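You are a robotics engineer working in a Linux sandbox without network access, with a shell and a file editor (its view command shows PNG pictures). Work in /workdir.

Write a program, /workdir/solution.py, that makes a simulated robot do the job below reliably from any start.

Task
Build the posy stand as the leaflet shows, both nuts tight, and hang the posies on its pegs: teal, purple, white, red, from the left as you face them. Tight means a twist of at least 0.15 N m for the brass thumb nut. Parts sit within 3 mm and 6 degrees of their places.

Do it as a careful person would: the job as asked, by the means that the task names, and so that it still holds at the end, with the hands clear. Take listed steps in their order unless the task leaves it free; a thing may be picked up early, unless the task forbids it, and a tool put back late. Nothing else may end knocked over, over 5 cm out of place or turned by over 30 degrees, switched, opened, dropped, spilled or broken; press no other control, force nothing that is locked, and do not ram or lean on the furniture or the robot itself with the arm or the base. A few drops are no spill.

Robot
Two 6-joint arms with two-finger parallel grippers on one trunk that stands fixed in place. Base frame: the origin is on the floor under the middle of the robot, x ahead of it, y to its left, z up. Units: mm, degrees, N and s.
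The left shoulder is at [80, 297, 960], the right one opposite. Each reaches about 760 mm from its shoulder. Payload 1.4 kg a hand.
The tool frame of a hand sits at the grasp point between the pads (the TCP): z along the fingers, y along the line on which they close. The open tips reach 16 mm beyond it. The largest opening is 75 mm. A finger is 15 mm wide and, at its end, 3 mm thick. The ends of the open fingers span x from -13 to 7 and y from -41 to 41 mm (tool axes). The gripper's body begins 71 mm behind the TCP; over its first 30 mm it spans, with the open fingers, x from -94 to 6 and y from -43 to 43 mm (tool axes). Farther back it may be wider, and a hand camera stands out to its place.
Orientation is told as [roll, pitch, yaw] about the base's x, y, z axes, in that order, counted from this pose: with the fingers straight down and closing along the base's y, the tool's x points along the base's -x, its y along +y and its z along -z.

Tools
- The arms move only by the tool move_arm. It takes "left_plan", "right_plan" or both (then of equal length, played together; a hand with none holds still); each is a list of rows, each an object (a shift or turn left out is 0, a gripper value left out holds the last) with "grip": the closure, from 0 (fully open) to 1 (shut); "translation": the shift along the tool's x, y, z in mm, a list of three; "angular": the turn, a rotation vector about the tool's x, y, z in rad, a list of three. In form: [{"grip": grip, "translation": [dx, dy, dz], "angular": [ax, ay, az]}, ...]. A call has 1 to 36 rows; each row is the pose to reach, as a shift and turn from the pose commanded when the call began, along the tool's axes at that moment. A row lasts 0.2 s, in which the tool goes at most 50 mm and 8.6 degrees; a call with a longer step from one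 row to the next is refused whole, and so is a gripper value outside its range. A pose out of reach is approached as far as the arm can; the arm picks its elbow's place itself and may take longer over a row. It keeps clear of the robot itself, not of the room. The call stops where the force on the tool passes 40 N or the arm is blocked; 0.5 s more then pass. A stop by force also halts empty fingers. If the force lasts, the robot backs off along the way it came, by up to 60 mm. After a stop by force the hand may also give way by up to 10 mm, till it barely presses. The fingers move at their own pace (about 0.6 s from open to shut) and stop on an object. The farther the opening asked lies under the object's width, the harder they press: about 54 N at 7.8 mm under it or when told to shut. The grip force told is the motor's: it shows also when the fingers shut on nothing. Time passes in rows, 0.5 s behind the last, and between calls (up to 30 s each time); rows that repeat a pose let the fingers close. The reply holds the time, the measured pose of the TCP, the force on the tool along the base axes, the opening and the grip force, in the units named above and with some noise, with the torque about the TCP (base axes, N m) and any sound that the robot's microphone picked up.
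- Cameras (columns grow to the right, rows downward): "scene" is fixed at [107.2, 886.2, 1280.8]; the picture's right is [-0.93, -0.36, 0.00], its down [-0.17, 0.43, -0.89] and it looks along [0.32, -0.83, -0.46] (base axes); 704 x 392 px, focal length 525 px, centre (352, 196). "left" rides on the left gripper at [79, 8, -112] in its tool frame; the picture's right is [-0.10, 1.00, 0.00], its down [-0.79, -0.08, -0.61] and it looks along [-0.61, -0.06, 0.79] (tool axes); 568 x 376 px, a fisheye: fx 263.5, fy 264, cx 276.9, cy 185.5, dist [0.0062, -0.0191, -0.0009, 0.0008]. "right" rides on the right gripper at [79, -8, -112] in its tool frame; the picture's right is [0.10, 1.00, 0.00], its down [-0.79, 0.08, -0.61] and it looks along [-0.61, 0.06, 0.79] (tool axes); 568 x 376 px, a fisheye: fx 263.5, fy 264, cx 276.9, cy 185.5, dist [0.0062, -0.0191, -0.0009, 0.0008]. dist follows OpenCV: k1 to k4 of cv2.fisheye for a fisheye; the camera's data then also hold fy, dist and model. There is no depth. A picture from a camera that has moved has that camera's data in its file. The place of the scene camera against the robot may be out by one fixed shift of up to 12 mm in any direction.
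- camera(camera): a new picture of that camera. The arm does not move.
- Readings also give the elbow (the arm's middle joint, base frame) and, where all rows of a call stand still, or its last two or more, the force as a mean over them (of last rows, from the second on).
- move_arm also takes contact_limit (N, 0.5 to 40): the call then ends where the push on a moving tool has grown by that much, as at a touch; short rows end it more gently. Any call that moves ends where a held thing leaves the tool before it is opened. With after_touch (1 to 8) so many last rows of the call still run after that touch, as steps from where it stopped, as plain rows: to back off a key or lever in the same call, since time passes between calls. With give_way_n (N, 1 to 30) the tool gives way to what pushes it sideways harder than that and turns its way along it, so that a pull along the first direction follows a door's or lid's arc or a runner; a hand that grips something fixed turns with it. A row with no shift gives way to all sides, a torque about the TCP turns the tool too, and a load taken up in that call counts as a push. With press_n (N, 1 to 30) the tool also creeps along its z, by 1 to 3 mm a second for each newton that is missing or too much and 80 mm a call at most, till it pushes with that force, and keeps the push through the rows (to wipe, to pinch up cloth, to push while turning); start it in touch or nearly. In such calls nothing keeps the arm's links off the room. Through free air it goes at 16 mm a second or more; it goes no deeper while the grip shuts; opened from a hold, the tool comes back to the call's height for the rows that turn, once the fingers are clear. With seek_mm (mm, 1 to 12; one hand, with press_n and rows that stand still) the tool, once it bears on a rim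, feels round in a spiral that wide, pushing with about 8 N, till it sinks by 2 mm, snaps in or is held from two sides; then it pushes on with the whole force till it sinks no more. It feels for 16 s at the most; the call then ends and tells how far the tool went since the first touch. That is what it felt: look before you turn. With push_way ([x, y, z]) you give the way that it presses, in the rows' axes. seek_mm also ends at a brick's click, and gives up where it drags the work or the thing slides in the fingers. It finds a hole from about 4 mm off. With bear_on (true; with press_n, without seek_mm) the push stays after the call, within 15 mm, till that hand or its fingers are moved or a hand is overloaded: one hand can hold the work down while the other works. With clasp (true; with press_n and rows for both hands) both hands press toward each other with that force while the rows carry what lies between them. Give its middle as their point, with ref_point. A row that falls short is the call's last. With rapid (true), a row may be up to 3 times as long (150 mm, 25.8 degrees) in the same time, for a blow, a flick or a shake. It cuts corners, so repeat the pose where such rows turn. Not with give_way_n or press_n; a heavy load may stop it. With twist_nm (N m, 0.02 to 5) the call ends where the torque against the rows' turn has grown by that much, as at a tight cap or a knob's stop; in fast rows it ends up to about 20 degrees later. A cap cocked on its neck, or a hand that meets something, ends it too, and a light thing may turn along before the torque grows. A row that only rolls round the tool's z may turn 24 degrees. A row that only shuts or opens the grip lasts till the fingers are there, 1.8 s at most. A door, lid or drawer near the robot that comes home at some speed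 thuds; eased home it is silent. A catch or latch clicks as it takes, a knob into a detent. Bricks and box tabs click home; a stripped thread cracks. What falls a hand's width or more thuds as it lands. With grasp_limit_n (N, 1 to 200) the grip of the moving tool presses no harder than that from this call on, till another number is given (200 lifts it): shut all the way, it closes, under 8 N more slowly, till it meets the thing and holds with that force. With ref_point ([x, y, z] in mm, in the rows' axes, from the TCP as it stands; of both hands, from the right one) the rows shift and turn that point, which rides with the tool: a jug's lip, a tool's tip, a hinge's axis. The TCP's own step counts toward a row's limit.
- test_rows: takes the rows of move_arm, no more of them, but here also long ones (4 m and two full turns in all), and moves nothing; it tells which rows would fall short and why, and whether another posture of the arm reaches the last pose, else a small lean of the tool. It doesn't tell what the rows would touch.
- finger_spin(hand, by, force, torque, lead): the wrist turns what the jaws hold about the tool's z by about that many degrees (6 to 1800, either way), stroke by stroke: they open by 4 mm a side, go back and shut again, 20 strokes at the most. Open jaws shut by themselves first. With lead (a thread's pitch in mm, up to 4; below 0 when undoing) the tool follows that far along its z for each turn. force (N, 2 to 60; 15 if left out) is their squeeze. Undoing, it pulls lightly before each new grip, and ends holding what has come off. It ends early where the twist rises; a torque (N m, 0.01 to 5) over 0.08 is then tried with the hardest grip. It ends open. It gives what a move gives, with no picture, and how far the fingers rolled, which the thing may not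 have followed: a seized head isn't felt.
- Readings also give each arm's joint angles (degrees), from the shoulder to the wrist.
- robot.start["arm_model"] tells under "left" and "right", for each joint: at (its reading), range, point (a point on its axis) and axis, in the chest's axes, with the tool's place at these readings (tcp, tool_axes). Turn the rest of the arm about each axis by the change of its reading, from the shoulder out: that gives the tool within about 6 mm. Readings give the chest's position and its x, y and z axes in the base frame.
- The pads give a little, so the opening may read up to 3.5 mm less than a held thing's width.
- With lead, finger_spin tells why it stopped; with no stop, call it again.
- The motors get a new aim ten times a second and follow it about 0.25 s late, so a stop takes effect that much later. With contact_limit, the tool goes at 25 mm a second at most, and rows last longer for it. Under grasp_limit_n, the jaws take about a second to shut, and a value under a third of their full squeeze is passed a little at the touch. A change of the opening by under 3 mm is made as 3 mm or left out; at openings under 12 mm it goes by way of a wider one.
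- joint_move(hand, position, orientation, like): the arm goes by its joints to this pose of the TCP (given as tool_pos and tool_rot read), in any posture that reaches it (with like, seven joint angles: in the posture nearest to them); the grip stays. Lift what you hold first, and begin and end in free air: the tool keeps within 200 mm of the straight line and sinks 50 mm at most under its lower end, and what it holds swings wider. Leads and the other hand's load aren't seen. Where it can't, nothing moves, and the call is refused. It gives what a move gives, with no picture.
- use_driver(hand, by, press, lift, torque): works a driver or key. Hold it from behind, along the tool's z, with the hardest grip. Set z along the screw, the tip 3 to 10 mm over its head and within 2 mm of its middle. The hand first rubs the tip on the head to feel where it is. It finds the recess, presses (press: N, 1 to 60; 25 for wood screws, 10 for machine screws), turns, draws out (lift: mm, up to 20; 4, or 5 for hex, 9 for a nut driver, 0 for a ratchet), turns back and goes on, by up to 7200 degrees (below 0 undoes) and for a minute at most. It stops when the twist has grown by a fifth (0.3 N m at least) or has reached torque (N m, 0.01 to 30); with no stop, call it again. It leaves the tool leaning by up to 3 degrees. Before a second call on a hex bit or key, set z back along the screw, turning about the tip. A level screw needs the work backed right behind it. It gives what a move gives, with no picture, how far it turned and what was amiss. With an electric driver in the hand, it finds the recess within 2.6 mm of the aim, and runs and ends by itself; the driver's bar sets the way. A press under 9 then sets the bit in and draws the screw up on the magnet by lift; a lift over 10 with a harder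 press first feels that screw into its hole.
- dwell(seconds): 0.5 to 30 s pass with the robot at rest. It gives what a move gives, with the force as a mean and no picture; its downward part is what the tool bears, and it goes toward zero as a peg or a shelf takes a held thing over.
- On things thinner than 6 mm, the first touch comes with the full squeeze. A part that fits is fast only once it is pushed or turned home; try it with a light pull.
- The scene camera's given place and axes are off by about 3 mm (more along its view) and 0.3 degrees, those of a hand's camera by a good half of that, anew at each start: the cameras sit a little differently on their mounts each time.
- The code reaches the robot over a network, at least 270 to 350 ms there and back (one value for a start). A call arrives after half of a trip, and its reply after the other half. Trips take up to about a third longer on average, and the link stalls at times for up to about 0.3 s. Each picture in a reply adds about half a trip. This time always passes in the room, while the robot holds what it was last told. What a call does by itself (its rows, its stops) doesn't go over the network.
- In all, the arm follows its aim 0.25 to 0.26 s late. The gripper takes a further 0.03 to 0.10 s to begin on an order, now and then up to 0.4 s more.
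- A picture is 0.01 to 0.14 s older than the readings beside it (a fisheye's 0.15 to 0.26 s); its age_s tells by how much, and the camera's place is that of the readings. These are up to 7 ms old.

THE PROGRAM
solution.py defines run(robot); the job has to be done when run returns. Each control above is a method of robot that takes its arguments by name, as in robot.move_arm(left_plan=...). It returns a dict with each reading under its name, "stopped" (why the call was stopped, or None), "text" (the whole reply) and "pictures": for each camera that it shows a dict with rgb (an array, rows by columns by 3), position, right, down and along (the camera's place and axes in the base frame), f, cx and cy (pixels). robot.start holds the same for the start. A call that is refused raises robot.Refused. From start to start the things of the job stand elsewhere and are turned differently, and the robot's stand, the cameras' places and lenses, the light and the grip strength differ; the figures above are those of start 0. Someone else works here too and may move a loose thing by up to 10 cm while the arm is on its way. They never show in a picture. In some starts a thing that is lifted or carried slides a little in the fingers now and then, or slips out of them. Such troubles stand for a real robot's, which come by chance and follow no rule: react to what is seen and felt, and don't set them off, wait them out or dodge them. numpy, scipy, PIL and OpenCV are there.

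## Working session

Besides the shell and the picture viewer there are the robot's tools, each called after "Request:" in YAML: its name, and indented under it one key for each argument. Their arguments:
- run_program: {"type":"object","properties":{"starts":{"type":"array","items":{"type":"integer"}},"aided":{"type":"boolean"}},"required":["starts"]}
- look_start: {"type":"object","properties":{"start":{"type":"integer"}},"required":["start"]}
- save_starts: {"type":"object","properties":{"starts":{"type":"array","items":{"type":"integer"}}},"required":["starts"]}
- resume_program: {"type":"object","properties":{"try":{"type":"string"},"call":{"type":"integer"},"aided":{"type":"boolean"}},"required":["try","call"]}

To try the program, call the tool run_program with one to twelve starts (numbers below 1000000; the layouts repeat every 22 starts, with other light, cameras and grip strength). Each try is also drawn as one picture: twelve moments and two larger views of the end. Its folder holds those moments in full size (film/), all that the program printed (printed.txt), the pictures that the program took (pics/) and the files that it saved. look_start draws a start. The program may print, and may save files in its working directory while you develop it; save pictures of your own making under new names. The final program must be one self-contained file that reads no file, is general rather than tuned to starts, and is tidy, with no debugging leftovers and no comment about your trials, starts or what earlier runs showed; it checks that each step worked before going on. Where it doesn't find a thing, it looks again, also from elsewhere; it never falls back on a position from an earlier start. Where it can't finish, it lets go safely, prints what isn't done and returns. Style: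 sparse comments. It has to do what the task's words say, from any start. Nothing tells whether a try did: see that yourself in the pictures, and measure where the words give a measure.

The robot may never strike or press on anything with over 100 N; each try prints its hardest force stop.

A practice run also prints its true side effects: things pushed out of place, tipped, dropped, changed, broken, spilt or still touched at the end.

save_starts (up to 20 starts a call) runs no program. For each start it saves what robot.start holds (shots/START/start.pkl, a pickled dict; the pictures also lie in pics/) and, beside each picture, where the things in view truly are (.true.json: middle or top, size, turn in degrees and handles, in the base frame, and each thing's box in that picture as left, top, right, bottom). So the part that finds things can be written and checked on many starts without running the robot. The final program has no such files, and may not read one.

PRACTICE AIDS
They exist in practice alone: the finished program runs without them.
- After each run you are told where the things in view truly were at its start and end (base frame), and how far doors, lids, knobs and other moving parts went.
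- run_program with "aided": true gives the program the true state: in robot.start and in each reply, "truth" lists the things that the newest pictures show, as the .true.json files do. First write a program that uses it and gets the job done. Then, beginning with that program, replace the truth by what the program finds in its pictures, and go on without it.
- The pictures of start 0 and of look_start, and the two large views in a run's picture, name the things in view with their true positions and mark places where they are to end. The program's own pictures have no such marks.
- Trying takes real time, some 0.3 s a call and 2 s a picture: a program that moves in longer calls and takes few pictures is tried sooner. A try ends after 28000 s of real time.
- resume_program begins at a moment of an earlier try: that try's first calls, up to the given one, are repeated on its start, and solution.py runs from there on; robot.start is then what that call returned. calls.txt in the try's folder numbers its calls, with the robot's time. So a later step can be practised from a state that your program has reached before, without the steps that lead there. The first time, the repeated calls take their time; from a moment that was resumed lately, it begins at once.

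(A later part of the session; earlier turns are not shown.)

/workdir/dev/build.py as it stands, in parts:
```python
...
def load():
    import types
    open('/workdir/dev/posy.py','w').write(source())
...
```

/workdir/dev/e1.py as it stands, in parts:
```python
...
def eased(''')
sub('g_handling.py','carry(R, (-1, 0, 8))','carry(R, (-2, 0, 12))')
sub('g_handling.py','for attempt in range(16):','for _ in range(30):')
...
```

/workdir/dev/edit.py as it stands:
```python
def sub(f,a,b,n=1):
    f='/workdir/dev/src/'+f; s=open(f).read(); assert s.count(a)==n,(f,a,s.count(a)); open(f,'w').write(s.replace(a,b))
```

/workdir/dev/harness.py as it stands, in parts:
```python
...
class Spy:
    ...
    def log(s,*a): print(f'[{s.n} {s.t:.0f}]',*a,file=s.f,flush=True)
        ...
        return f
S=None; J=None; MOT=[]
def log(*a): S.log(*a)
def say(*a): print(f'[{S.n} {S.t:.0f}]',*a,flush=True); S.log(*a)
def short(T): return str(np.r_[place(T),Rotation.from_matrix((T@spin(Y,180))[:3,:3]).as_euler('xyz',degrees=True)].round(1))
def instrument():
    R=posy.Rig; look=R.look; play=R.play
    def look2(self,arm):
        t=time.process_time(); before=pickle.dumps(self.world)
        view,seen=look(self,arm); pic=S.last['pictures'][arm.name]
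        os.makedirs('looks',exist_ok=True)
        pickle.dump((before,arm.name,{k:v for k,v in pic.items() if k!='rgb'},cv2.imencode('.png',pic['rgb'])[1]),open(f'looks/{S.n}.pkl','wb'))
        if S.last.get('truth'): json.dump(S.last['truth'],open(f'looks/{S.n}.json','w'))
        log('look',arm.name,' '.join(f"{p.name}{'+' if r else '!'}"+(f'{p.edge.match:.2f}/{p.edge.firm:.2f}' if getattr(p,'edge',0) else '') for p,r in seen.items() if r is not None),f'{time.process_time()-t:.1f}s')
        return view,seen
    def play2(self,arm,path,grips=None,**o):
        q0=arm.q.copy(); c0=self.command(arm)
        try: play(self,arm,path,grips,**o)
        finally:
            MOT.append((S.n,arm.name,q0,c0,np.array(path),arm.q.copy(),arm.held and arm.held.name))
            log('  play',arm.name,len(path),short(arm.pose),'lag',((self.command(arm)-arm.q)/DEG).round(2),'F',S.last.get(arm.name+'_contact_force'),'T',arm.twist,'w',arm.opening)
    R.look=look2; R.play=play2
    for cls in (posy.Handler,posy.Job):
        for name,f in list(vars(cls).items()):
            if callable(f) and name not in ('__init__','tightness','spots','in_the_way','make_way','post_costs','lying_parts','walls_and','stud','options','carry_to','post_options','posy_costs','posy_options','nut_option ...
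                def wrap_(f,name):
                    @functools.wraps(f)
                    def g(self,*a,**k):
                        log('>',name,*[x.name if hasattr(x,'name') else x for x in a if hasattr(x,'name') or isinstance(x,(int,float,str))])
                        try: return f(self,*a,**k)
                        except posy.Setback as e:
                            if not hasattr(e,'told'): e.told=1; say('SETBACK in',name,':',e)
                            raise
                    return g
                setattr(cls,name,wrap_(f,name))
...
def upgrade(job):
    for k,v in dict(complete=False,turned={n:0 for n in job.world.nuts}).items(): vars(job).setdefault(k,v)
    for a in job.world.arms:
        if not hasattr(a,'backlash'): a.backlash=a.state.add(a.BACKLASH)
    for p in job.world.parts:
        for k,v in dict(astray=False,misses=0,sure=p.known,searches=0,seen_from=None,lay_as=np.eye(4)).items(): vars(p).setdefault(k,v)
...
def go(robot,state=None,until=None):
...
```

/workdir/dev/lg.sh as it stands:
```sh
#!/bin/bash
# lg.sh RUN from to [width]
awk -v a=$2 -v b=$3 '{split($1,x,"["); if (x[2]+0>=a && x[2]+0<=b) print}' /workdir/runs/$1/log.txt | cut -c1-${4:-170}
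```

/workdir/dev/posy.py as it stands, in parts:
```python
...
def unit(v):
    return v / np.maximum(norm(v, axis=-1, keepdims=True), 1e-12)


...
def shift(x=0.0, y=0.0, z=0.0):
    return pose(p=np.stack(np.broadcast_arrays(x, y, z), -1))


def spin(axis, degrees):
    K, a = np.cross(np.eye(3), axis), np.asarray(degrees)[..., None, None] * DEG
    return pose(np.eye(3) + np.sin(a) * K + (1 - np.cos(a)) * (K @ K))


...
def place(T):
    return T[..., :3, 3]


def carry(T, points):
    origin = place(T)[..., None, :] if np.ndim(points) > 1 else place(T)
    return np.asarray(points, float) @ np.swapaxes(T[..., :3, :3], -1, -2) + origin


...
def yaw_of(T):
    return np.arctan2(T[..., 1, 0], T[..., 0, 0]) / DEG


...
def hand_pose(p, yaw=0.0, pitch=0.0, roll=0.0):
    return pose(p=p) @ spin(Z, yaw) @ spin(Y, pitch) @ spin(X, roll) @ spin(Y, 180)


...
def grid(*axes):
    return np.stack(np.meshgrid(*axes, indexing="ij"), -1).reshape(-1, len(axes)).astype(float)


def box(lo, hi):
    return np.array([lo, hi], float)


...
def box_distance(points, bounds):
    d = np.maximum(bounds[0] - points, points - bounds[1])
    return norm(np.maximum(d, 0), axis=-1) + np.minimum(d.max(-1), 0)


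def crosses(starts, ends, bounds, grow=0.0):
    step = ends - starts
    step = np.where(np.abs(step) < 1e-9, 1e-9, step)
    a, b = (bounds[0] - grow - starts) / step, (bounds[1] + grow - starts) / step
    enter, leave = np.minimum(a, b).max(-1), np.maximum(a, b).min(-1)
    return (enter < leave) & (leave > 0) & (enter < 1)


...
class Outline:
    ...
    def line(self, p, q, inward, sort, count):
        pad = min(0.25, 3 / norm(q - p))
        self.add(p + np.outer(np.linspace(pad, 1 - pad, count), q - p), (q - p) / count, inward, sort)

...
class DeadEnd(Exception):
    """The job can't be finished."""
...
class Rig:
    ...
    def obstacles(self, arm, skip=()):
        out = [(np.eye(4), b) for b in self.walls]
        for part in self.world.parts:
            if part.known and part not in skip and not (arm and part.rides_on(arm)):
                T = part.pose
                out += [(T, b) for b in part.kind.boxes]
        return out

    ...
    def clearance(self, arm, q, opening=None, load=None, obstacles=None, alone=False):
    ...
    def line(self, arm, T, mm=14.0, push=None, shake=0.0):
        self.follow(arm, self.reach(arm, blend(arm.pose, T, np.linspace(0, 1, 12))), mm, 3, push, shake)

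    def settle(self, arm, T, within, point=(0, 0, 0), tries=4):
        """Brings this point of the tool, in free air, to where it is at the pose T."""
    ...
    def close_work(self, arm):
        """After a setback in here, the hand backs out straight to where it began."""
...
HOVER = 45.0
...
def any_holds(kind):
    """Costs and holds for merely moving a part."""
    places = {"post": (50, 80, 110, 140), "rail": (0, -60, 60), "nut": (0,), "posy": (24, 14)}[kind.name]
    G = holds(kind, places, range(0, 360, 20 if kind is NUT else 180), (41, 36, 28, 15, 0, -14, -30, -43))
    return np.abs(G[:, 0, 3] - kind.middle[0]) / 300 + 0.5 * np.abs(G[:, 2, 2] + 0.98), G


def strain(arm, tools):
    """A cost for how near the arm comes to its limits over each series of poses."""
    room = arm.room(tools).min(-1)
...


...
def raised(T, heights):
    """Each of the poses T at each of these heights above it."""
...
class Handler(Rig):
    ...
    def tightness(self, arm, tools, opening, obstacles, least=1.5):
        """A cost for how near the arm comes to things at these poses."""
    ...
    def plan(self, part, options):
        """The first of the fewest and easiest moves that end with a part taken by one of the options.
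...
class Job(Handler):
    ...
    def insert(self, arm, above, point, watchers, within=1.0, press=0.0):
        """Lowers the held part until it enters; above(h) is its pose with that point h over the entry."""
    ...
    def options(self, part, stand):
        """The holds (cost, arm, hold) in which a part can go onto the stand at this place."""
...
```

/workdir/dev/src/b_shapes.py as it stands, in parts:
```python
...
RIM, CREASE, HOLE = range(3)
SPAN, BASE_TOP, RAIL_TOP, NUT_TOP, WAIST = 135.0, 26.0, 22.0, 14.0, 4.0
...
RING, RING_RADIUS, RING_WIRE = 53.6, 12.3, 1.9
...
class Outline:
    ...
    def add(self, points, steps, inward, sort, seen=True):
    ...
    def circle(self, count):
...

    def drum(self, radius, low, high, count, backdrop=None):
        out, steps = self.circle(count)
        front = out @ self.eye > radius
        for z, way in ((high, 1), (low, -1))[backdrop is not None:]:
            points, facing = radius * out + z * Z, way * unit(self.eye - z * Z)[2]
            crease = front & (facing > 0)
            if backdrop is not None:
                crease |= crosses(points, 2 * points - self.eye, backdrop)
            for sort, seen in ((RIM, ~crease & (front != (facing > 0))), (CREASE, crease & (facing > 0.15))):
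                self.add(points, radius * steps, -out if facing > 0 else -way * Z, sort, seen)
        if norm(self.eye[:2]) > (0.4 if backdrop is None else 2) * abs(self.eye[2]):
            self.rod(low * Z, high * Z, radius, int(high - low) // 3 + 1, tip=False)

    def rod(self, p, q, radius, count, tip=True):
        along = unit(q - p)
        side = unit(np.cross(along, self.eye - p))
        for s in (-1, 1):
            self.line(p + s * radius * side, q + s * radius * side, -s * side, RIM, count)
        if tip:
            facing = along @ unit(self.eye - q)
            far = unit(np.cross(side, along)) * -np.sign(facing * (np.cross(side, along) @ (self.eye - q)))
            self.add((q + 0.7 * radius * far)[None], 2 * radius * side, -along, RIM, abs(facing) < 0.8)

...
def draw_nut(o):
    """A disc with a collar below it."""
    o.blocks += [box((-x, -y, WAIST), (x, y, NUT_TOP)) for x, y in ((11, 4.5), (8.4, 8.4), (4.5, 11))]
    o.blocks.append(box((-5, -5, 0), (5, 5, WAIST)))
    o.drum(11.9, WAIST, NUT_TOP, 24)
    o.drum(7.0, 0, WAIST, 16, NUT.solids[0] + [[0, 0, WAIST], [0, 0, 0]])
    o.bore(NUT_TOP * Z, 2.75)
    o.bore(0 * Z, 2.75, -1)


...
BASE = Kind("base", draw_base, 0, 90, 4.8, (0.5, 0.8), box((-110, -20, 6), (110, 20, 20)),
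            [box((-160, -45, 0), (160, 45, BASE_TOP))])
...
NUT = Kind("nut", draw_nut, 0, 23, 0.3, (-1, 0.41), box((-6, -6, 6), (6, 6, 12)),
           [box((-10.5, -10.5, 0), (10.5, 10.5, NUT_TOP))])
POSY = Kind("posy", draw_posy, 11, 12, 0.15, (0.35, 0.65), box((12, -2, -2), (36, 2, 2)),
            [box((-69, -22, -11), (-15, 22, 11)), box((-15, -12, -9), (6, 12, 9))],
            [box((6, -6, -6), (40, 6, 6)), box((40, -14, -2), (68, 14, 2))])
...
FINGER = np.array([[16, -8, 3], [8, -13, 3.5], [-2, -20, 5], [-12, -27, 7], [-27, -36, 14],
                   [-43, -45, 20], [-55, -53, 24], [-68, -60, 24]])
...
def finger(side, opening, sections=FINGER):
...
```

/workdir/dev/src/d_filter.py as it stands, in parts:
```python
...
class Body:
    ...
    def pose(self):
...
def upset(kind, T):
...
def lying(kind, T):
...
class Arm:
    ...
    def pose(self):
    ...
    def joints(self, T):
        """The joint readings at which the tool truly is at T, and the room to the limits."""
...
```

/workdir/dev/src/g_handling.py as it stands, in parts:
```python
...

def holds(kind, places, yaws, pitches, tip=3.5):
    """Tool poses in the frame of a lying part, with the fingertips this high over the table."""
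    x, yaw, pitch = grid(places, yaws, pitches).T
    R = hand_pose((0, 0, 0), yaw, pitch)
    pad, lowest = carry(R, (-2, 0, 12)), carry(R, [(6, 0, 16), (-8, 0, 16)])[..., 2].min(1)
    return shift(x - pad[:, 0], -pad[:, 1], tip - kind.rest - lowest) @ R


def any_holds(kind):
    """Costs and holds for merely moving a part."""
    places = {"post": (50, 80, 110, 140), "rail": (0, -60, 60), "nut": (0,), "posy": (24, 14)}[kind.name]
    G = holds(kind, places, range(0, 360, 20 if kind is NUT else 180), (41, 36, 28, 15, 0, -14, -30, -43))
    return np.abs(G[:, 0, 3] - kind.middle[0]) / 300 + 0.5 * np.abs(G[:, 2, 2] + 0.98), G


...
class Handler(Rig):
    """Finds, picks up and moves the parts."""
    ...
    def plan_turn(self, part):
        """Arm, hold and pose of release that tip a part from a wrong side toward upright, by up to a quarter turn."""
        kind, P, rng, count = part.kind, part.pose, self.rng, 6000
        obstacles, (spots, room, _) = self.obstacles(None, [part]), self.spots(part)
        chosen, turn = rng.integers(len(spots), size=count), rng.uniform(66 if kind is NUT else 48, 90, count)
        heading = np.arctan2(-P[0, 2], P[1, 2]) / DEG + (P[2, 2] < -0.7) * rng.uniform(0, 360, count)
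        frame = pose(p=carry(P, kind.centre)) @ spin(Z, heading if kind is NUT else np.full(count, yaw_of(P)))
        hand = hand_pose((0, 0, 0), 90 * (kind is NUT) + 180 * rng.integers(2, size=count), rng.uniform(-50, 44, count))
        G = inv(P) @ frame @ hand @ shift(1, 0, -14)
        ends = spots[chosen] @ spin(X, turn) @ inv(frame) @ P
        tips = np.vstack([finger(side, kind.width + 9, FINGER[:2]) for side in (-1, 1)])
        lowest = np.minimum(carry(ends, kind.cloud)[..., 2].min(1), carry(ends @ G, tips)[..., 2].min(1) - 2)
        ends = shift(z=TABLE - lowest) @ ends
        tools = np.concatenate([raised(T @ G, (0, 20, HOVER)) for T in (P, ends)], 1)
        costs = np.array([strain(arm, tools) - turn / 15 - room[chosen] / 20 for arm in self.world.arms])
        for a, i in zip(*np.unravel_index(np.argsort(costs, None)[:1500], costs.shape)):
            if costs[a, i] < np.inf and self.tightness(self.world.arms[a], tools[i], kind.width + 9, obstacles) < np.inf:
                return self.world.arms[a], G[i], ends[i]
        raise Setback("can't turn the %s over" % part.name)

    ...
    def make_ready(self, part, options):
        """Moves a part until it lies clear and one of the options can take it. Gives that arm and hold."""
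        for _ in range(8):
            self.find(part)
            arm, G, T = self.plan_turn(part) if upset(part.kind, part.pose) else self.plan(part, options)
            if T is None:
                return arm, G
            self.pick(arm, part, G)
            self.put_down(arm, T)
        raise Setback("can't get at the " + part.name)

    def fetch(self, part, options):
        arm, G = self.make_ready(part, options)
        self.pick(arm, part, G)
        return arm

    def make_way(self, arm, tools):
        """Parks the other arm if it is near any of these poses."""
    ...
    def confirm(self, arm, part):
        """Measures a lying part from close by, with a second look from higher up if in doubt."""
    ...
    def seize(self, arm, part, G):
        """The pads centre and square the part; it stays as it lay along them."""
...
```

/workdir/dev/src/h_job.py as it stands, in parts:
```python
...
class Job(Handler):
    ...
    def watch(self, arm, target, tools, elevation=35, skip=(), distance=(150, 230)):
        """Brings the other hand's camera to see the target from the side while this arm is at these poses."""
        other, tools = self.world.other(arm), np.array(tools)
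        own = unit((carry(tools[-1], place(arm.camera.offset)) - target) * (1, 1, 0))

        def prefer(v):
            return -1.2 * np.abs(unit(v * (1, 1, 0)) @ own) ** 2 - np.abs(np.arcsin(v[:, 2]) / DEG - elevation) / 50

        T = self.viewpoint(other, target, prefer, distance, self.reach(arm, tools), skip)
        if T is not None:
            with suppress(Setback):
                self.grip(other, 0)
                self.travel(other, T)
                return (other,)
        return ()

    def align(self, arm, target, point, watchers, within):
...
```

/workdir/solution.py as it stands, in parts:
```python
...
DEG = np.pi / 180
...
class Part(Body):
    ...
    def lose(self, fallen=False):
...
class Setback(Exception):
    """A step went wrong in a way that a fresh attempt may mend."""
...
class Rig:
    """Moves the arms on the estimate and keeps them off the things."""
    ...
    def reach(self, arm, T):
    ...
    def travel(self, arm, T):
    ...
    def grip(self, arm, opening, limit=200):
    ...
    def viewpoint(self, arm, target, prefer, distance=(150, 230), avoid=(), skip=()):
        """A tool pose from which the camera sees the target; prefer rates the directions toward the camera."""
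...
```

View /workdir/view/a.png

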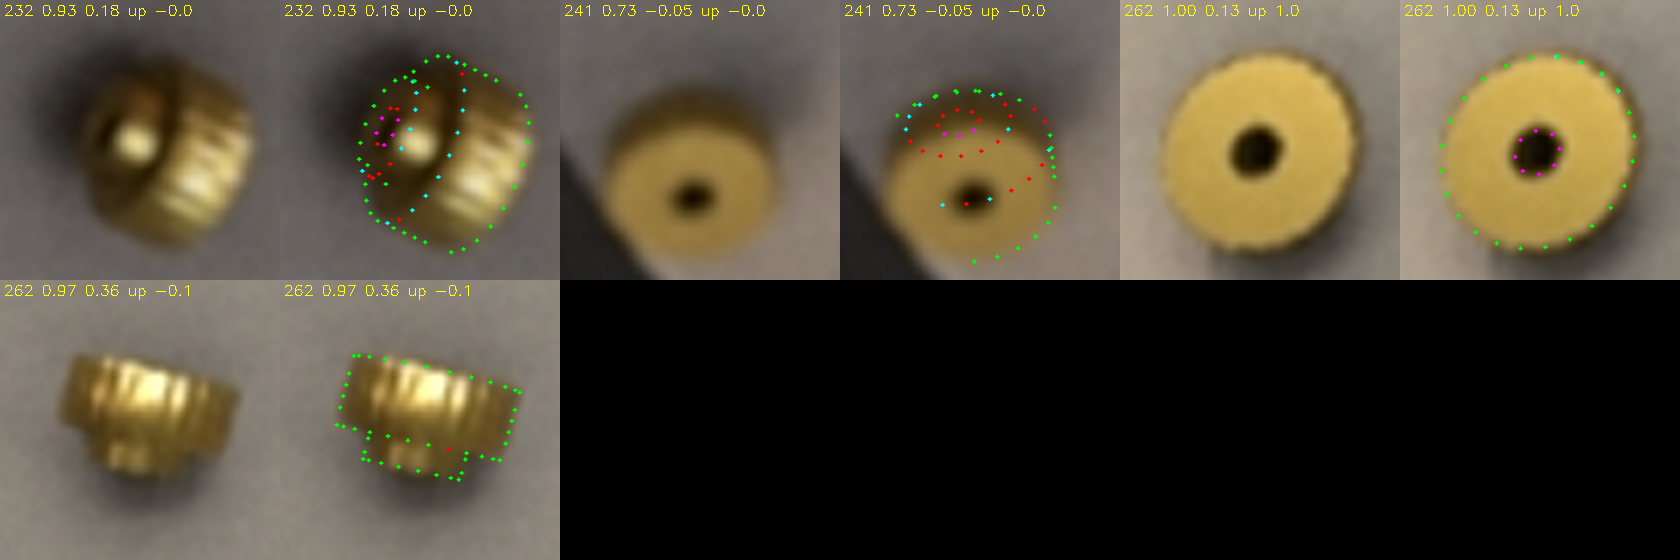

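```bash
cd /workdir/dev; cat > /tmp/ed3.py <<'E'
import sys; sys.path.insert(0,'/workdir/dev')
from edit import sub
f='b_shapes.py'
s=open('/workdir/dev/src/'+f).read()
a=s.index('    def drum(self'); b=s.index('    def rod(self')
s=s[:a]+'''    def drum_end(self, radius, z, way, count, backdrop=None):
        """The circle at the end of an upright drum that faces this way."""
        out, steps = self.circle(count)
        points, front, facing = radius * out + z * Z, out @ self.eye > radius, way * unit(self.eye - z * Z)[2]
        rim = front != (facing > 0)
        if backdrop is not None:
            rim &= ~crosses(points, 2 * points - self.eye, backdrop)
        self.add(points, radius * steps, -out if facing > 0 else -way * Z, RIM, rim)
        self.add(points, radius * steps, -out, CREASE, front & (0.15 < facing < 0.9))

'''+s[b:]
s=s.replace('''    o.drum(11.9, WAIST, NUT_TOP, 24)
    o.drum(7.0, 0, WAIST, 16, NUT.solids[0] + [[0, 0, WAIST], [0, 0, 0]])
''','''    o.drum_end(11.9, NUT_TOP, 1, 24)
    o.drum_end(11.9, WAIST, -1, 24)
    o.drum_end(7.0, 0, -1, 16, box((-11, -11, WAIST), (11, 11, NUT_TOP)))
    for radius, low, high, count, steep in ((11.9, WAIST, NUT_TOP, 4, 0.93), (7.0, 0, WAIST, 2, 0.3)):
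        if abs(unit(o.eye)[2]) < steep:
            o.rod(low * Z, high * Z, radius, count, tip=False)
''')
open('/workdir/dev/src/'+f,'w').write(s)
E
python3 /tmp/ed3.py; python3 build.py; export OMP_NUM_THREADS=1 OPENBLAS_NUM_THREADS=1; python3 r1.py 029_start203 "232 235 238 245 262" NUT; ls ../runs/035_start220/state_*; cat s1.py
cat > h1.py <<'E'
from dv import *
import harness,time,sys
n,job,_=pickle.load(open('/workdir/runs/035_start220/state_641.pkl' if len(sys.argv)<2 else sys.argv[1],'rb')); harness.upgrade(job); w=job.world
print(place(w.base.pose),yaw_of(w.base.pose))
part=w.posies[1]; rng=np.random.default_rng(0)
obs=job.obstacles(None,[p for p in w.parts if p.parent is None and p.kind is not BASE])
def hs(places,yaws,pitches,rolls,tip=3.5,op=21):
    x,yaw,pitch,roll=grid(places,yaws,pitches,rolls).T
    R=hand_pose((0,0,0),yaw,pitch,roll); pad=carry(R,(-2,0,12))
    low=carry(R,np.vstack([finger(s,op,FINGER[:1]) for s in(-1,1)]))[...,2].min(1)
    return shift(x-pad[:,0],-pad[:,1],tip-11-low)@R
P=(41,36,28,15,0,-14,-30,-43)
sets={'now':(hs((24,14),(0,180),P,(0,)),21),'+32':(hs((33,),(0,180),P,(0,)),21),'roll':(hs((16,30),(0,180),P,(-20,20),2.5),21),'yaw':(hs((24,),(-20,20,160,200),P,(0,)),25),
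 'ring':(hs((RING,),(0,180,30,-30,150,210,50,-50,130,230),P,(0,),5),37)}
res=[]
while len(res)<250:
    T=w.base.pose@shift(rng.uniform(-260,260),rng.uniform(-140,100),11); T=lying(POSY,T@spin(Z,rng.uniform(0,360) if rng.random()<.5 else rng.normal(90,30)))
    d=box_distance(carry(inv(w.base.pose)@T,POSY.cloud),BASE.solids[0]).min()
    if not 0<d<50: continue
    ok=[]
    for k,(G,op) in sets.items():
        tools=raised(T@G,(0,20,HOVER))
        ok.append(any(job.tightness(arm,t,op,obs)<np.inf for arm in w.arms for t,s in zip(tools,strain(arm,tools)) if s<np.inf))
    res.append(ok)
r=np.array(res); print(dict(zip(sets,r.mean(0)))); 
for i,k in enumerate(sets): print('now or',k,(r[:,0]|r[:,i]).mean())
print('now,ring,roll',r[:,[0,2,4]].any(1).mean(),'all',r.any(1).mean())
E
python3 h1.py $(ls ../runs/035_start220/state_6* | head -1)
```

```text
232 truth [([227.0, 91.0, 747.0], -163.0, 0), ([291.0, 72.0, 751.0], -15.0, 90)]
    [294.  78. 744.] up [0.29 0.96 0.  ] x [-0.96  0.29  0.01] worth 0.92 lead 0.15 dist 245 elev 63 0.4s
235 truth [([227.0, 91.0, 747.0], -163.0, 0), ([291.0, 72.0, 751.0], -15.0, 90)]
    [224. 104. 736.] up [-0.01  0.    1.  ] x [1.   0.02 0.01] worth 1.00 lead 0.14 dist 339 elev 47 0.5s
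238 truth [([227.0, 91.0, 747.0], -163.0, 0), ([291.0, 72.0, 751.0], -15.0, 90)]
245 truth [([227.0, 91.0, 747.0], -163.0, 0), ([291.0, 72.0, 751.0], -15.0, 90)]
262 truth [([227.0, 91.0, 747.0], -163.0, 0), ([291.0, 72.0, 751.0], -15.0, 90)]
    [224.  95. 737.] up [0.09 0.01 1.  ] x [ 1.   -0.   -0.09] worth 1.00 lead 0.00 dist 249 elev 79 0.3s
    [291.  75. 749.] up [ 0.28  0.95 -0.09] x [-0.96  0.29  0.01] worth 0.97 lead 0.36 dist 228 elev 81 0.5s
../runs/035_start220/state_107.pkl
../runs/035_start220/state_157.pkl
../runs/035_start220/state_176.pkl
../runs/035_start220/state_196.pkl
../runs/035_start220/state_227.pkl
../runs/035_start220/state_264.pkl
../runs/035_start220/state_291.pkl
../runs/035_start220/state_32.pkl
../runs/035_start220/state_433.pkl
../runs/035_start220/state_457.pkl
../runs/035_start220/state_585.pkl
../runs/035_start220/state_632.pkl
../runs/035_start220/state_682.pkl
../runs/035_start220/state_686.pkl
../runs/035_start220/state_690.pkl
../runs/035_start220/state_693.pkl
../runs/035_start220/state_696.pkl
../runs/035_start220/state_699.pkl
../runs/035_start220/state_707.pkl
../runs/035_start220/state_714.pkl
../runs/035_start220/state_717.pkl
../runs/035_start220/state_727.pkl
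../runs/035_start220/state_730.pkl
../runs/035_start220/state_734.pkl
../runs/035_start220/state_738.pkl
../runs/035_start220/state_748.pkl
../runs/035_start220/state_751.pkl
../runs/035_start220/state_757.pkl
../runs/035_start220/state_765.pkl
../runs/035_start220/state_777.pkl
../runs/035_start220/state_784.pkl
../runs/035_start220/state_787.pkl
../runs/035_start220/state_79.pkl
../runs/035_start220/state_797.pkl
from dv import *
import sys,glob
n,job,_=pickle.load(open(f'/workdir/runs/{sys.argv[1]}.pkl','rb'))
for p in job.world.parts: print(p.name,p.known,p.parent and p.parent.name,carry(p.pose,p.kind.middle).round(1),round(yaw_of(p.pose),1))
print(job.ground)
[440.04  65.97 740.02] -89.94554815178513
{'now': np.float64(0.976), '+32': np.float64(0.956), 'roll': np.float64(0.988), 'yaw': np.float64(0.988), 'ring': np.float64(0.988)}
now or now 0.976
now or +32 0.984
now or roll 1.0
now or yaw 0.996
now or ring 1.0
now,ring,roll 1.0 all 1.0
```

```bash
cd /workdir/dev; export OMP_NUM_THREADS=1 OPENBLAS_NUM_THREADS=1; python3 s1.py 035_start220/state_682; tail -n +12 ../runs/035_start220/printed.txt | head -30 | cut -c1-150; cat > h2.py <<'E'
from dv import *
import harness,time,sys
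n,job,_=pickle.load(open('/workdir/runs/035_start220/state_682.pkl','rb')); harness.upgrade(job); w=job.world
part=w.posies[1]; obs=job.obstacles(None,[part])
for G in any_holds(POSY)[1]:
    t=raised(part.pose@G,(0,20,HOVER))
    for arm in w.arms:
        s=strain(arm,t)
        if s<np.inf:
            q,room=arm.joints(t); cl=[(job.clearance(arm,q,21,None,[o],True).min(),i) for i,o in enumerate(obs)]
            print(arm.name,harness.short(t[0]),round(s,2),np.round(min(cl),1))
for i,(T,b) in enumerate(obs): print(i,carry(T,b.mean(0)).round(),end='; ')
E
python3 h2.py
```

```text
base True None [440.   65.9 753. ] -90.0
rail True base [439.5  65.7 952.1] -90.3
post True base [440.1 200.7 853.4] -50.2
post True base [440.7 -68.5 853.7] 28.5
teal True rail [412.2 155.8 852.3] 14.1
purple True None [ 362.2 -112.7  750.8] -1.9
white True None [290.  124.7 750.8] -105.8
red True None [ 546.7 -111.   751. ] -1.8
nut True post [441.4 -68.3 970.2] -2.2
nut True post [440.4 200.2 970.1] -0.3
[[ 185.   -263.8 ]
 [ 697.1   487.94]]
[196 571] STEP bring_base
[227 662] STEP fit_rail
[264 759] STEP start_nut nut 1
[291 843] STEP tighten nut 1
[433 1313] STEP start_nut nut -1
[457 1380] STEP tighten nut -1
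[585 1812] STEP hang teal -90.0
[632 1942] STEP hang purple -30.0
[643 1983] SETBACK in hang : the purple slipped out
Setback: the purple slipped out
[682 2084] STEP hang purple -30.0
[682 2084] SETBACK in hang : can't get at the purple
Setback: can't get at the purple
[686 2099] STEP hang purple -30.0
[686 2099] SETBACK in hang : can't get at the purple
Setback: can't get at the purple
[690 2117] STEP hang purple -30.0
[690 2117] SETBACK in hang : can't get at the purple
Setback: can't get at the purple
[693 2123] STEP hang purple -30.0
[693 2123] SETBACK in hang : can't get at the purple
Setback: can't get at the purple
[696 2129] STEP hang purple -30.0
[696 2129] SETBACK in hang : can't get at the purple
Setback: can't get at the purple
[699 2134] STEP hang purple -30.0
[699 2134] SETBACK in hang : can't get at the purple
Setback: can't get at the purple
[707 2162] STEP hang purple -30.0
[707 2162] SETBACK in hang : can't get at the purpleTraceback (most recent call last):
  File "/workdir/dev/h2.py", line 11, in <module>
    print(arm.name,harness.short(t[0]),round(s,2),np.round(min(cl),1))
                                       ~~~~~^^^^^
TypeError: type numpy.ndarray doesn't define __round__ method
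```

```bash
cd /workdir/dev; export OMP_NUM_THREADS=1 OPENBLAS_NUM_THREADS=1; sed -i 's/round(s,2)/round(float(s),2)/' h2.py; cat >> h2.py <<'E'
print()
print([(round(float(c),2),a.name) for c,a,G in job.options(part,w.base.pose)])
import posy
ch=posy.cheapest; cnt=[0]
def c2(*a):
    r=ch(*a); cnt[0]+=1
    if cnt[0]<12 or cnt[0]%50==0: print(cnt[0],[(int(a),int(b)) for a,b in r])
    return r
posy.cheapest=c2
try: print(job.plan(part,job.options(part,w.base.pose)))
except Setback as e: print(e,cnt)
E
python3 h2.py
```

```text
right [ 429.2 -115.   761.3    0.4   14.6   -1.8] 0.78 [-12.8  12. ]
right [ 426.1 -114.8  759.7    0.4   -0.4   -1.9] 0.0 [-9. 12.]
right [ 423.2 -114.8  760.7    0.4  -14.4   -2. ] 0.0 [-27.4   4. ]
left [ 420.3 -114.7  760.5    0.5  -30.3   -2.1] 0.0 [-12.4  12. ]
right [ 420.3 -114.7  760.5    0.5  -30.3   -2.1] 0.0 [-15.5   4. ]
left [ 418.4 -114.6  759.5    0.6  -43.3   -2.3] 0.0 [-8.6 12. ]
right [ 418.4 -114.6  759.5    0.6  -43.3   -2.3] 0.0 [-8.6 12. ]
right [ 419.2 -114.6  761.2    0.4   14.6   -1.8] 0.54 [-12.4  12. ]
right [ 416.1 -114.5  759.7    0.4   -0.4   -1.9] 0.0 [-10.7   4. ]
right [ 413.2 -114.4  760.6    0.4  -14.4   -2. ] 0.0 [-30.9   4. ]
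left [ 410.3 -114.3  760.5    0.5  -30.3   -2.1] 0.0 [-12.6  12. ]
right [ 410.3 -114.3  760.5    0.5  -30.3   -2.1] 0.0 [-12.6  12. ]
left [ 408.4 -114.3  759.4    0.6  -43.3   -2.3] 0.0 [-9.7 12. ]
right [ 408.4 -114.3  759.4    0.6  -43.3   -2.3] 0.0 [-9.7 12. ]
0 [-71.   0. 446.]; 1 [-88.   0. 650.]; 2 [984. 485. 910.]; 3 [440.  66. 753.]; 4 [440.  66. 952.]; 5 [413. 156. 956.]; 6 [412.  96. 956.]; 7 [412.  36. 956.]; 8 [412. -24. 956.]; 9 [440. 201. 853.]; 10 [440. 201. 756.]; 11 [440. 200. 958.]; 12 [441. -68. 854.]; 13 [440. -69. 757.]; 14 [441. -68. 959.]; 15 [412. 156. 852.]; 16 [412. 156. 890.]; 17 [413. 156. 917.]; 18 [413. 156. 948.]; 19 [290. 125. 751.]; 20 [280.  89. 751.]; 21 [272.  62. 751.]; 22 [264.  32. 751.]; 23 [ 547. -111.  751.]; 24 [ 584. -112.  751.]; 25 [ 612. -113.  751.]; 26 [ 643. -114.  751.]; 27 [441. -68. 970.]; 28 [440. 200. 970.]; 
[(inf, 'left'), (inf, 'left'), (inf, 'left'), (inf, 'left'), (4.47, 'left'), (3.91, 'left'), (2.8, 'left'), (1.33, 'left'), (inf, 'right'), (inf, 'right'), (inf, 'right'), (3.99, 'right'), (3.11, 'right'), (2.03, 'right'), (0.56, 'right'), (0.0, 'right')]
1 []
can't get at the purple [1]
```

```bash
cd /workdir/dev; cat > /tmp/ed4.py <<'E'
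import sys; sys.path.insert(0,'/workdir/dev')
from edit import sub
f='g_handling.py'
sub(f,'''def holds(kind, places, yaws, pitches, tip=3.5):''','''def holds(kind, places, yaws, pitches, tip=3.5, rolls=(0,)):''')
sub(f,'''    x, yaw, pitch = grid(places, yaws, pitches).T
    R = hand_pose((0, 0, 0), yaw, pitch)
    pad, lowest = carry(R, (-2, 0, 12)), carry(R, [(6, 0, 16), (-8, 0, 16)])[..., 2].min(1)
''','''    x, *turns = grid(places, yaws, pitches, rolls).T
    R = hand_pose((0, 0, 0), *turns)
    pad, lowest = carry(R, (-2, 0, 12)), carry(R, fingertips(kind))[..., 2].min(1)
''')
sub(f,'''def holds(kind''','''def fingertips(kind):
    return np.vstack([finger(side, kind.width + 9, FINGER[:1]) for side in (-1, 1)])


def holds(kind''')
sub(f,'''    G = holds(kind, places, range(0, 360, 20 if kind is NUT else 180), (41, 36, 28, 15, 0, -14, -30, -43))
    return np.abs(G[:, 0, 3] - kind.middle[0]) / 300 + 0.5 * np.abs(G[:, 2, 2] + 0.98), G
''','''    G = holds(kind, places, range(0, 360, 20 if kind is NUT else 180), (41, 36, 28, 15, 0, -14, -30, -43),
              rolls=(0, -18, 18) if kind is POSY else (0,))
    return np.abs(G[:, 0, 3] - kind.middle[0]) / 300 + 0.5 * np.abs(G[:, 2, 2] + 0.98) + 5 * np.abs(G[:, 2, 1]), G
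''')
sub(f,'''        tips = np.vstack([finger(side, kind.width + 9, FINGER[:2]) for side in (-1, 1)])
        lowest = np.minimum(carry(ends, kind.cloud)[..., 2].min(1), carry(ends @ G, tips)[..., 2].min(1) - 2)
''','''        lowest = np.minimum(carry(ends, kind.cloud)[..., 2].min(1), carry(ends @ G, fingertips(kind))[..., 2].min(1) - 2)
''')
sub(f,'''            arm, G, T = self.plan_turn(part) if upset(part.kind, part.pose) else self.plan(part, options)
''','''            try:
                arm, G, T = self.plan_turn(part) if upset(part.kind, part.pose) else self.plan(part, options)
            except Setback:
                part.lose()
                raise
''')
f='h_job.py'
sub(f,'''        T = self.viewpoint(other, target, prefer, distance, self.reach(arm, tools), skip)
        if T is not None:
            with suppress(Setback):
                self.grip(other, 0)
                self.travel(other, T)
                return (other,)
        return ()
''','''        for farther in (1, 1.4, 1.9):
            T = self.viewpoint(other, target, prefer, farther * np.array(distance), self.reach(arm, tools), skip)
            if T is not None:
                with suppress(Setback):
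                    self.grip(other, 0)
                    self.travel(other, T)
                    return (other,)
        return ()
''')
E
python3 /tmp/ed4.py; python3 build.py
cat >> harness.py <<'E'

def inject(p,most,seed):
    """dev only: let the carried part go early in its first travel"""
    rng=np.random.default_rng(seed); left=[most]; count={}
    play=posy.Rig.play; seize=posy.Handler.seize
    def seize2(self,arm,part,G): count[arm.name]=0; return seize(self,arm,part,G)
    def play3(self,arm,path,grips=None,**o):
        if arm.held and not grips:
            count[arm.name]=count.get(arm.name,9)+1
            if count[arm.name]==2 and len(path)>14 and left[0]>0 and rng.random()<p.get(arm.held.kind.name,0):
                left[0]-=1; k=int(rng.integers(5,min(len(path)-6,30))); part=arm.held
                play(self,arm,path[:k+2],[1.0]*k+[0.45]*2,grasp_limit_n=200); say('INJECT',part.name,'at',place(arm.pose).round())
                self.grip(arm,0)
                if arm.opening<part.kind.width-6:
                    arm.held=None; part.lose(); raise posy.Setback('the %s slipped out'%part.name)
                path=path[k+2:]
        return play(self,arm,path,grips,**o)
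    posy.Rig.play=play3; posy.Handler.seize=seize2
def drops(robot,state=None,until=None,p=dict(post=.4,rail=.5,nut=.5,posy=.35),most=7,seed=None):
    import zlib
    global AFTER
    AFTER=lambda: inject(p,most,zlib.crc32(str(robot.start['left_tool_pos']).encode()+robot.start['pictures']['scene']['rgb'].tobytes()) if seed is None else seed)
    go(robot,state,until)
AFTER=lambda:None
E
python3 - <<'E'
s=open('/workdir/dev/harness.py').read()
s=s.replace("    instrument()\n    if state:","    instrument(); AFTER()\n    if state:")
s=s.replace("""        log('look',arm.name,' '.join(f"{p.name}{'+' if r else '!'}"+(f'{p.edge.match:.2f}/{p.edge.firm:.2f}' if getattr(p,'edge',0) else '') for p,r in seen.items() if r is not None),f'{time.process_time()-t:.1f}s')
""","""        log('look',arm.name,' '.join(f"{p.name}{'+' if r else '!'}"+(f'{p.edge.match:.2f}/{p.edge.firm:.2f}' if getattr(p,'edge',0) else '') for p,r in seen.items() if r is not None),f'{time.process_time()-t:.1f}s')
        for p,(k,s) in zip(self.world.parts,was):
            if (p.known,p.sure)!=(k,s):
                c=carry(p.pose,p.kind.middle); tr=[x for x in S.last.get('truth') or [] if (p.name+' posy' if p.kind is POSY else p.name) in x['name']]
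                tr=min(tr,key=lambda x:norm(x['centre']-c),default=None)
                (say if p.astray else log)('  ',p.name,'sure' if p.sure else 'known' if p.known else 'DROPPED',c.round(),'yaw %.0f tilt %.0f'%(yaw_of(p.pose),np.arccos(np.clip(p.pose[2,2],-1,1))/DEG),'| true',tr and (tr['centre'],tr['yaw'],tr['tilt']))
""").replace("t=time.process_time(); before=","was=[(p.known,p.sure) for p in self.world.parts]; t=time.process_time(); before=")
open('/workdir/dev/harness.py','w').write(s)
E
./launch.sh ",'035_start226/state_207','tighten',dict(nut=1),4,1" drops; cat ../solution.py
```

```text
import sys; sys.path.insert(0,'/workdir/dev/frozen')
from harness import *
def run(robot): drops(robot,'035_start226/state_207','tighten',dict(nut=1),4,1)
```

Request:
resume_program:
  try: "035_start226"
  call: 207
  aided: true

```text
start 226: the program ran to its end; ended at 2338 s after 422 calls; force stops 0; side effects: none; picture: runs/037_start226/film.png
truly, at the start (base frame, mm): stand base middle [614.0, 98.0, 753.0], turned -98.0 degrees; square post middle [558.0, 304.0, 751.0], turned -87.0 degrees; square post middle [560.0, 367.0, 751.0], turned -98.0 degrees; peg rail middle [464.0, 97.0, 751.0], turned -91.0 degrees; teal posy middle [540.0, -235.0, 751.0], turned -87.0 degrees; purple posy middle [374.0, -197.0, 751.0], turned -82.0 degrees; white posy middle [380.0, -117.0, 751.0], turned -86.0 degrees; red posy middle [663.0, -139.0, 751.0], turned -63.0 degrees; brass thumb nut middle [350.0, 94.0, 747.0], turned 57.0 degrees; brass thumb nut middle [327.0, 181.0, 747.0], turned 91.0 degrees
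truly, at the end (base frame, mm): stand base middle [443.0, 91.0, 753.0], turned -87.0 degrees; square post middle [449.0, -44.0, 860.0], turned -87.0 degrees; square post middle [436.0, 226.0, 860.0], turned -88.0 degrees; peg rail middle [425.0, 91.0, 952.0], turned -87.0 degrees; teal posy middle [540.0, -235.0, 751.0], turned -87.0 degrees; purple posy middle [374.0, -197.0, 751.0], turned -82.0 degrees; white posy middle [380.0, -117.0, 751.0], turned -86.0 degrees; red posy middle [663.0, -139.0, 751.0], turned -63.0 degrees; brass thumb nut middle [384.0, 20.0, 751.0], turned -161.0 degrees; brass thumb nut middle [327.0, 181.0, 747.0], turned 91.0 degrees; red berry cluster middle [572.0, 567.0, 766.0], turned 169.0 degrees
known [388.  25. 748.] yaw -157 tilt 93 | true ([384.0, 20.0, 751.0], -161.0, 90)
[539 1985]    nut sure [387.  27. 752.] yaw -158 tilt 93 | true ([384.0, 20.0, 751.0], -161.0, 90)
[539 1985] STEP start_nut nut 1
[539 1985] SETBACK in plan_turn : can't turn the nut over
Setback: can't turn the nut over
[551 2035]    nut known [388.  27. 748.] yaw -158 tilt 88 | true ([384.0, 20.0, 751.0], -161.0, 90)
[560 2070]    nut sure [387.  27. 752.] yaw -159 tilt 89 | true ([384.0, 20.0, 751.0], -161.0, 90)
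[560 2070] STEP start_nut nut 1
[560 2070] SETBACK in plan_turn : can't turn the nut over
Setback: can't turn the nut over
[566 2095]    nut known [391.  19. 746.] yaw 22 tilt 102 | true ([384.0, 20.0, 751.0], -161.0, 90)
[569 2102]    nut DROPPED [388.  25. 747.] yaw 22 tilt 0 | true ([384.0, 20.0, 751.0], -161.0, 90)
[572 2114]    nut known [388.  26. 748.] yaw -162 tilt 92 | true ([384.0, 20.0, 751.0], -161.0, 90)
[584 2152]    nut known [389.  24. 746.] yaw -162 tilt 92 | true ([384.0, 20.0, 751.0], -161.0, 90)
[587 2158]    nut sure [387.  27. 752.] yaw -161 tilt 92 | true ([384.0, 20.0, 751.0], -161.0, 90)
[587 2158] STEP start_nut nut 1
[587 2158] SETBACK in plan_turn : can't turn the nut over
Setback: can't turn the nut over
[596 2198]    nut known [393.  27. 741.] yaw -159 tilt 88 | true ([384.0, 20.0, 751.0], -161.0, 90)
[599 2205]    nut sure [387.  27. 751.] yaw -160 tilt 88 | true ([384.0, 20.0, 751.0], -161.0, 90)
[599 2205] STEP start_nut nut 1
[599 2205] SETBACK in plan_turn : can't turn the nut over
Setback: can't turn the nut over
[609 2249]    nut known [390.  23. 746.] yaw -161 tilt 93 | true ([384.0, 20.0, 751.0], -161.0, 90)
[612 2258]    nut sure [387.  27. 751.] yaw -160 tilt 92 | true ([384.0, 20.0, 751.0], -161.0, 90)
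[612 2258] STEP start_nut nut 1
[612 2258] SETBACK in plan_turn : can't turn the nut over
Setback: can't turn the nut over
[624 2308]    nut known [390.  25. 747.] yaw -160 tilt 93 | true ([384.0, 20.0, 751.0], -161.0, 90)
[627 2316]    nut sure [388.  27. 751.] yaw -161 tilt 92 | true ([384.0, 20.0, 751.0], -161.0, 90)
[627 2316] STEP start_nut nut 1
[627 2316] SETBACK in plan_turn : can't turn the nut over
Setback: can't turn the nut over
[627 2316] FAILED too many setbacks ["the teal isn't on the stand", "the purple isn't on the stand", "the white isn't on the stand", "the red isn't on the stand", "the nut isn't on the stand", "the nut isn't on the stand", "a nut isn't tight", "a nut isn't tight"]
[629 2338] END cpu 534
```

```bash
cd /workdir/dev; head -30 ../runs/037_start226/printed.txt; ls ../runs/037_start226/state*|head -20; ./lg.sh 037_start226 215 250 150 | grep -v play
```

```text
[216 579] STEP start_nut nut 1
[229 634] INJECT nut at [ 362.    9. 1091.]
[230 635] SETBACK in start_nut : the nut slipped out
Setback: the nut slipped out
[242 678]    nut known [387.  27. 751.] yaw -160 tilt 90 | true ([384.0, 20.0, 751.0], -161.0, 90)
[248 702]    nut sure [388.  27. 750.] yaw -160 tilt 90 | true ([384.0, 20.0, 751.0], -161.0, 90)
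[248 702] STEP start_nut nut 1
[248 702] SETBACK in plan_turn : can't turn the nut over
Setback: can't turn the nut over
[257 743]    nut known [390.  26. 745.] yaw -159 tilt 91 | true ([384.0, 20.0, 751.0], -161.0, 90)
[260 752]    nut sure [387.  27. 751.] yaw -160 tilt 92 | true ([384.0, 20.0, 751.0], -161.0, 90)
[260 752] STEP start_nut nut 1
[260 752] SETBACK in plan_turn : can't turn the nut over
Setback: can't turn the nut over
[270 794]    nut known [389.  26. 746.] yaw -157 tilt 89 | true ([384.0, 20.0, 751.0], -161.0, 90)
[273 800]    nut sure [387.  27. 751.] yaw -158 tilt 89 | true ([384.0, 20.0, 751.0], -161.0, 90)
[273 800] STEP start_nut nut 1
[273 800] SETBACK in plan_turn : can't turn the nut over
Setback: can't turn the nut over
[283 849]    nut known [387.  27. 749.] yaw -161 tilt 90 | true ([384.0, 20.0, 751.0], -161.0, 90)
[286 856]    nut sure [387.  27. 750.] yaw -161 tilt 91 | true ([384.0, 20.0, 751.0], -161.0, 90)
[286 856] STEP start_nut nut 1
[286 856] SETBACK in plan_turn : can't turn the nut over
Setback: can't turn the nut over
[293 888]    nut known [392.  18. 746.] yaw -142 tilt 82 | true ([384.0, 20.0, 751.0], -161.0, 90)
[302 924]    nut sure [387.  26. 751.] yaw -158 tilt 88 | true ([384.0, 20.0, 751.0], -161.0, 90)
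[302 924] STEP start_nut nut 1
[302 924] SETBACK in plan_turn : can't turn the nut over
Setback: can't turn the nut over
[312 972]    nut known [387.  27. 748.] yaw -158 tilt 91 | true ([384.0, 20.0, 751.0], -161.0, 90)
../runs/037_start226/state_216.pkl
../runs/037_start226/state_248.pkl
../runs/037_start226/state_260.pkl
../runs/037_start226/state_273.pkl
../runs/037_start226/state_286.pkl
../runs/037_start226/state_302.pkl
../runs/037_start226/state_324.pkl
../runs/037_start226/state_341.pkl
../runs/037_start226/state_358.pkl
../runs/037_start226/state_369.pkl
../runs/037_start226/state_380.pkl
../runs/037_start226/state_389.pkl
../runs/037_start226/state_407.pkl
../runs/037_start226/state_423.pkl
../runs/037_start226/state_463.pkl
../runs/037_start226/state_482.pkl
../runs/037_start226/state_497.pkl
../runs/037_start226/state_511.pkl
../runs/037_start226/state_520.pkl
../runs/037_start226/state_539.pkl
[216 579] look left base+0.89/0.77 rail+0.90/0.73 post+0.96/0.57 post+1.00/1.00 purple+0.83/0.82 white+0.97/0.93 red+0.84/0.83 0.3s
[216 579] STEP start_nut nut 1
[216 579] > start_nut nut 1
[216 579] > pick right nut
[221 611] > confirm right nut
[222 611] look right base+0.62/0.36 post+1.00/1.00 post+0.94/0.88 teal+0.69/0.66 purple+0.93/0.86 white+0.99/0.97 red+0.70/0.73 nut+0.97/0.95 nut+0.96
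[229 634] SOUND ['heard: thud']
[229 634] INJECT nut at [ 362.    9. 1091.]
[230 635] SETBACK in start_nut : the nut slipped out
[230 635] > review
[230 635] > expect rail post post
[230 635] > inspect
[234 648] look left rail+0.93/0.72 post+0.95/0.88 red+0.93/0.88 0.3s
[234 648] > inspect
[238 663] look left base+0.98/0.86 rail+0.97/0.94 post+0.99/0.96 red+0.70/0.72 0.3s
[238 663] > inspect
[242 678] look left base+1.00/0.99 rail+0.88/0.82 post+1.00/1.00 teal+0.93/0.85 white+1.00/1.00 red+0.92/0.90 0.7s
[242 678]    nut known [387.  27. 751.] yaw -160 tilt 90 | true ([384.0, 20.0, 751.0], -161.0, 90)
[242 678] > inspect
[248 702] look right base+0.83/0.32 rail+1.00/1.00 post+1.00/1.00 post+0.95/0.95 nut+0.82/0.78 0.8s
[248 702]    nut sure [388.  27. 750.] yaw -160 tilt 90 | true ([384.0, 20.0, 751.0], -161.0, 90)
[248 702] STEP start_nut nut 1
[248 702] > start_nut nut 1
[248 702] > plan_turn nut
[248 702] SETBACK in plan_turn : can't turn the nut over
[248 702] > review
[248 702] > expect rail post post
[248 702] > inspect
```

```bash
cd /workdir/dev; cat > /tmp/ed5.py <<'E'
import sys; sys.path.insert(0,'/workdir/dev')
from edit import sub
f='g_handling.py'
sub(f,'''            except Setback:
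                part.lose()
                raise
''','''            except Setback:
                self.tease_out(part)
                continue
''')
sub(f,'''        chosen, turn = rng.integers(len(spots), size=count), rng.uniform(66 if kind is NUT else 48, 90, count)
''','''        chosen = rng.integers(len(spots), size=count)
        turn = rng.uniform(66 if kind is NUT else 48, 90, count) * (rng.random(count) < 0.9)
''')
sub(f,'''        """Arm, hold and pose of release that tip a part from a wrong side toward upright, by up to a quarter turn."""''',
'''        """Arm, hold and pose of release that tip a part toward upright by up to a quarter turn, or else just move it."""''')
sub(f,'''    def fetch(self''','''    def tease_out(self, part):
        """Draws a part that no hold can get at into the open, with the shut fingertips pressing on it."""
        kind, rng, count, obstacles = part.kind, self.rng, 1000, self.obstacles(None, [part])
        steps, centre = carry(spin(Z, rng.uniform(0, 360, count)), 35 * X), carry(part.pose, kind.centre)
        moved = carry(part.pose, kind.cloud) + np.multiply.outer([0.2, 0.5, 1], steps)[:, :, None]
        room = np.min([box_distance(carry(inv(T), moved), bounds).min(-1) for T, bounds in obstacles], 0)
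        R = hand_pose((0, 0, 0), rng.uniform(-180, 180, count), rng.uniform(-40, 20, count), rng.uniform(-20, 20, count))
        start = pose(p=centre + kind.width / 2 * Z) @ R @ shift(1, 0, -16)
        tools = np.concatenate([raised(start, (HOVER, 0)), raised(pose(p=steps) @ start, (0, HOVER))], 1)
        gain = np.minimum(room, 25).sum(0) / 10 - norm(centre[:2] + steps[:, :2] - self.ground.mean(0), axis=1) / 40
        costs = np.array([strain(arm, tools) - gain + 3 * R[:, 2, 2] for arm in self.world.arms])
        for a, i in zip(*np.unravel_index(np.argsort(costs, None), costs.shape)):
            arm = self.world.arms[a]
            if costs[a, i] < np.inf and self.tightness(arm, tools[i], 0, obstacles) < np.inf:
                break
        else:
            part.lose()
            raise Setback("can't get at the " + part.name)
        self.make_way(arm, tools[i])
        self.grip(arm, 0)
        self.travel(arm, tools[i, 0])
        self.confirm(arm, part)
        slip = pose(p=carry(part.pose, kind.centre) - centre)
        with self.close_work(arm):
            self.settle(arm, slip @ shift(z=12) @ tools[i, 1], 1.5, tries=2)
            for T in slip @ shift(z=-6) @ tools[i, 1:3]:
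                self.line(arm, T, 4, (place(T), -3 * Z))
        self.line(arm, shift(z=HOVER) @ arm.pose)
        part.lose()

    def fetch(self''')
E
python3 /tmp/ed5.py; python3 build.py
python3 - <<'E'
s=open('/workdir/dev/harness.py').read()
s=s.replace("if not hasattr(e,'told'): e.told=1; say('SETBACK in',name,':',e)","""if not hasattr(e,'told'):
                                e.told=1; say('SETBACK in',name,':',e); SB.append(str(e))
                                if SB.count(str(e))>(6 if 'slipped' in str(e) else 4): raise posy.DeadEnd('dev limit')""").replace("S=None; J=None; MOT=[]","S=None; J=None; MOT=[]; SB=[]")
open('/workdir/dev/harness.py','w').write(s)
E
./launch.sh ",'037_start226/state_248','tighten',dict(nut=.6),3,2" drops
```

```text
(no output)
```

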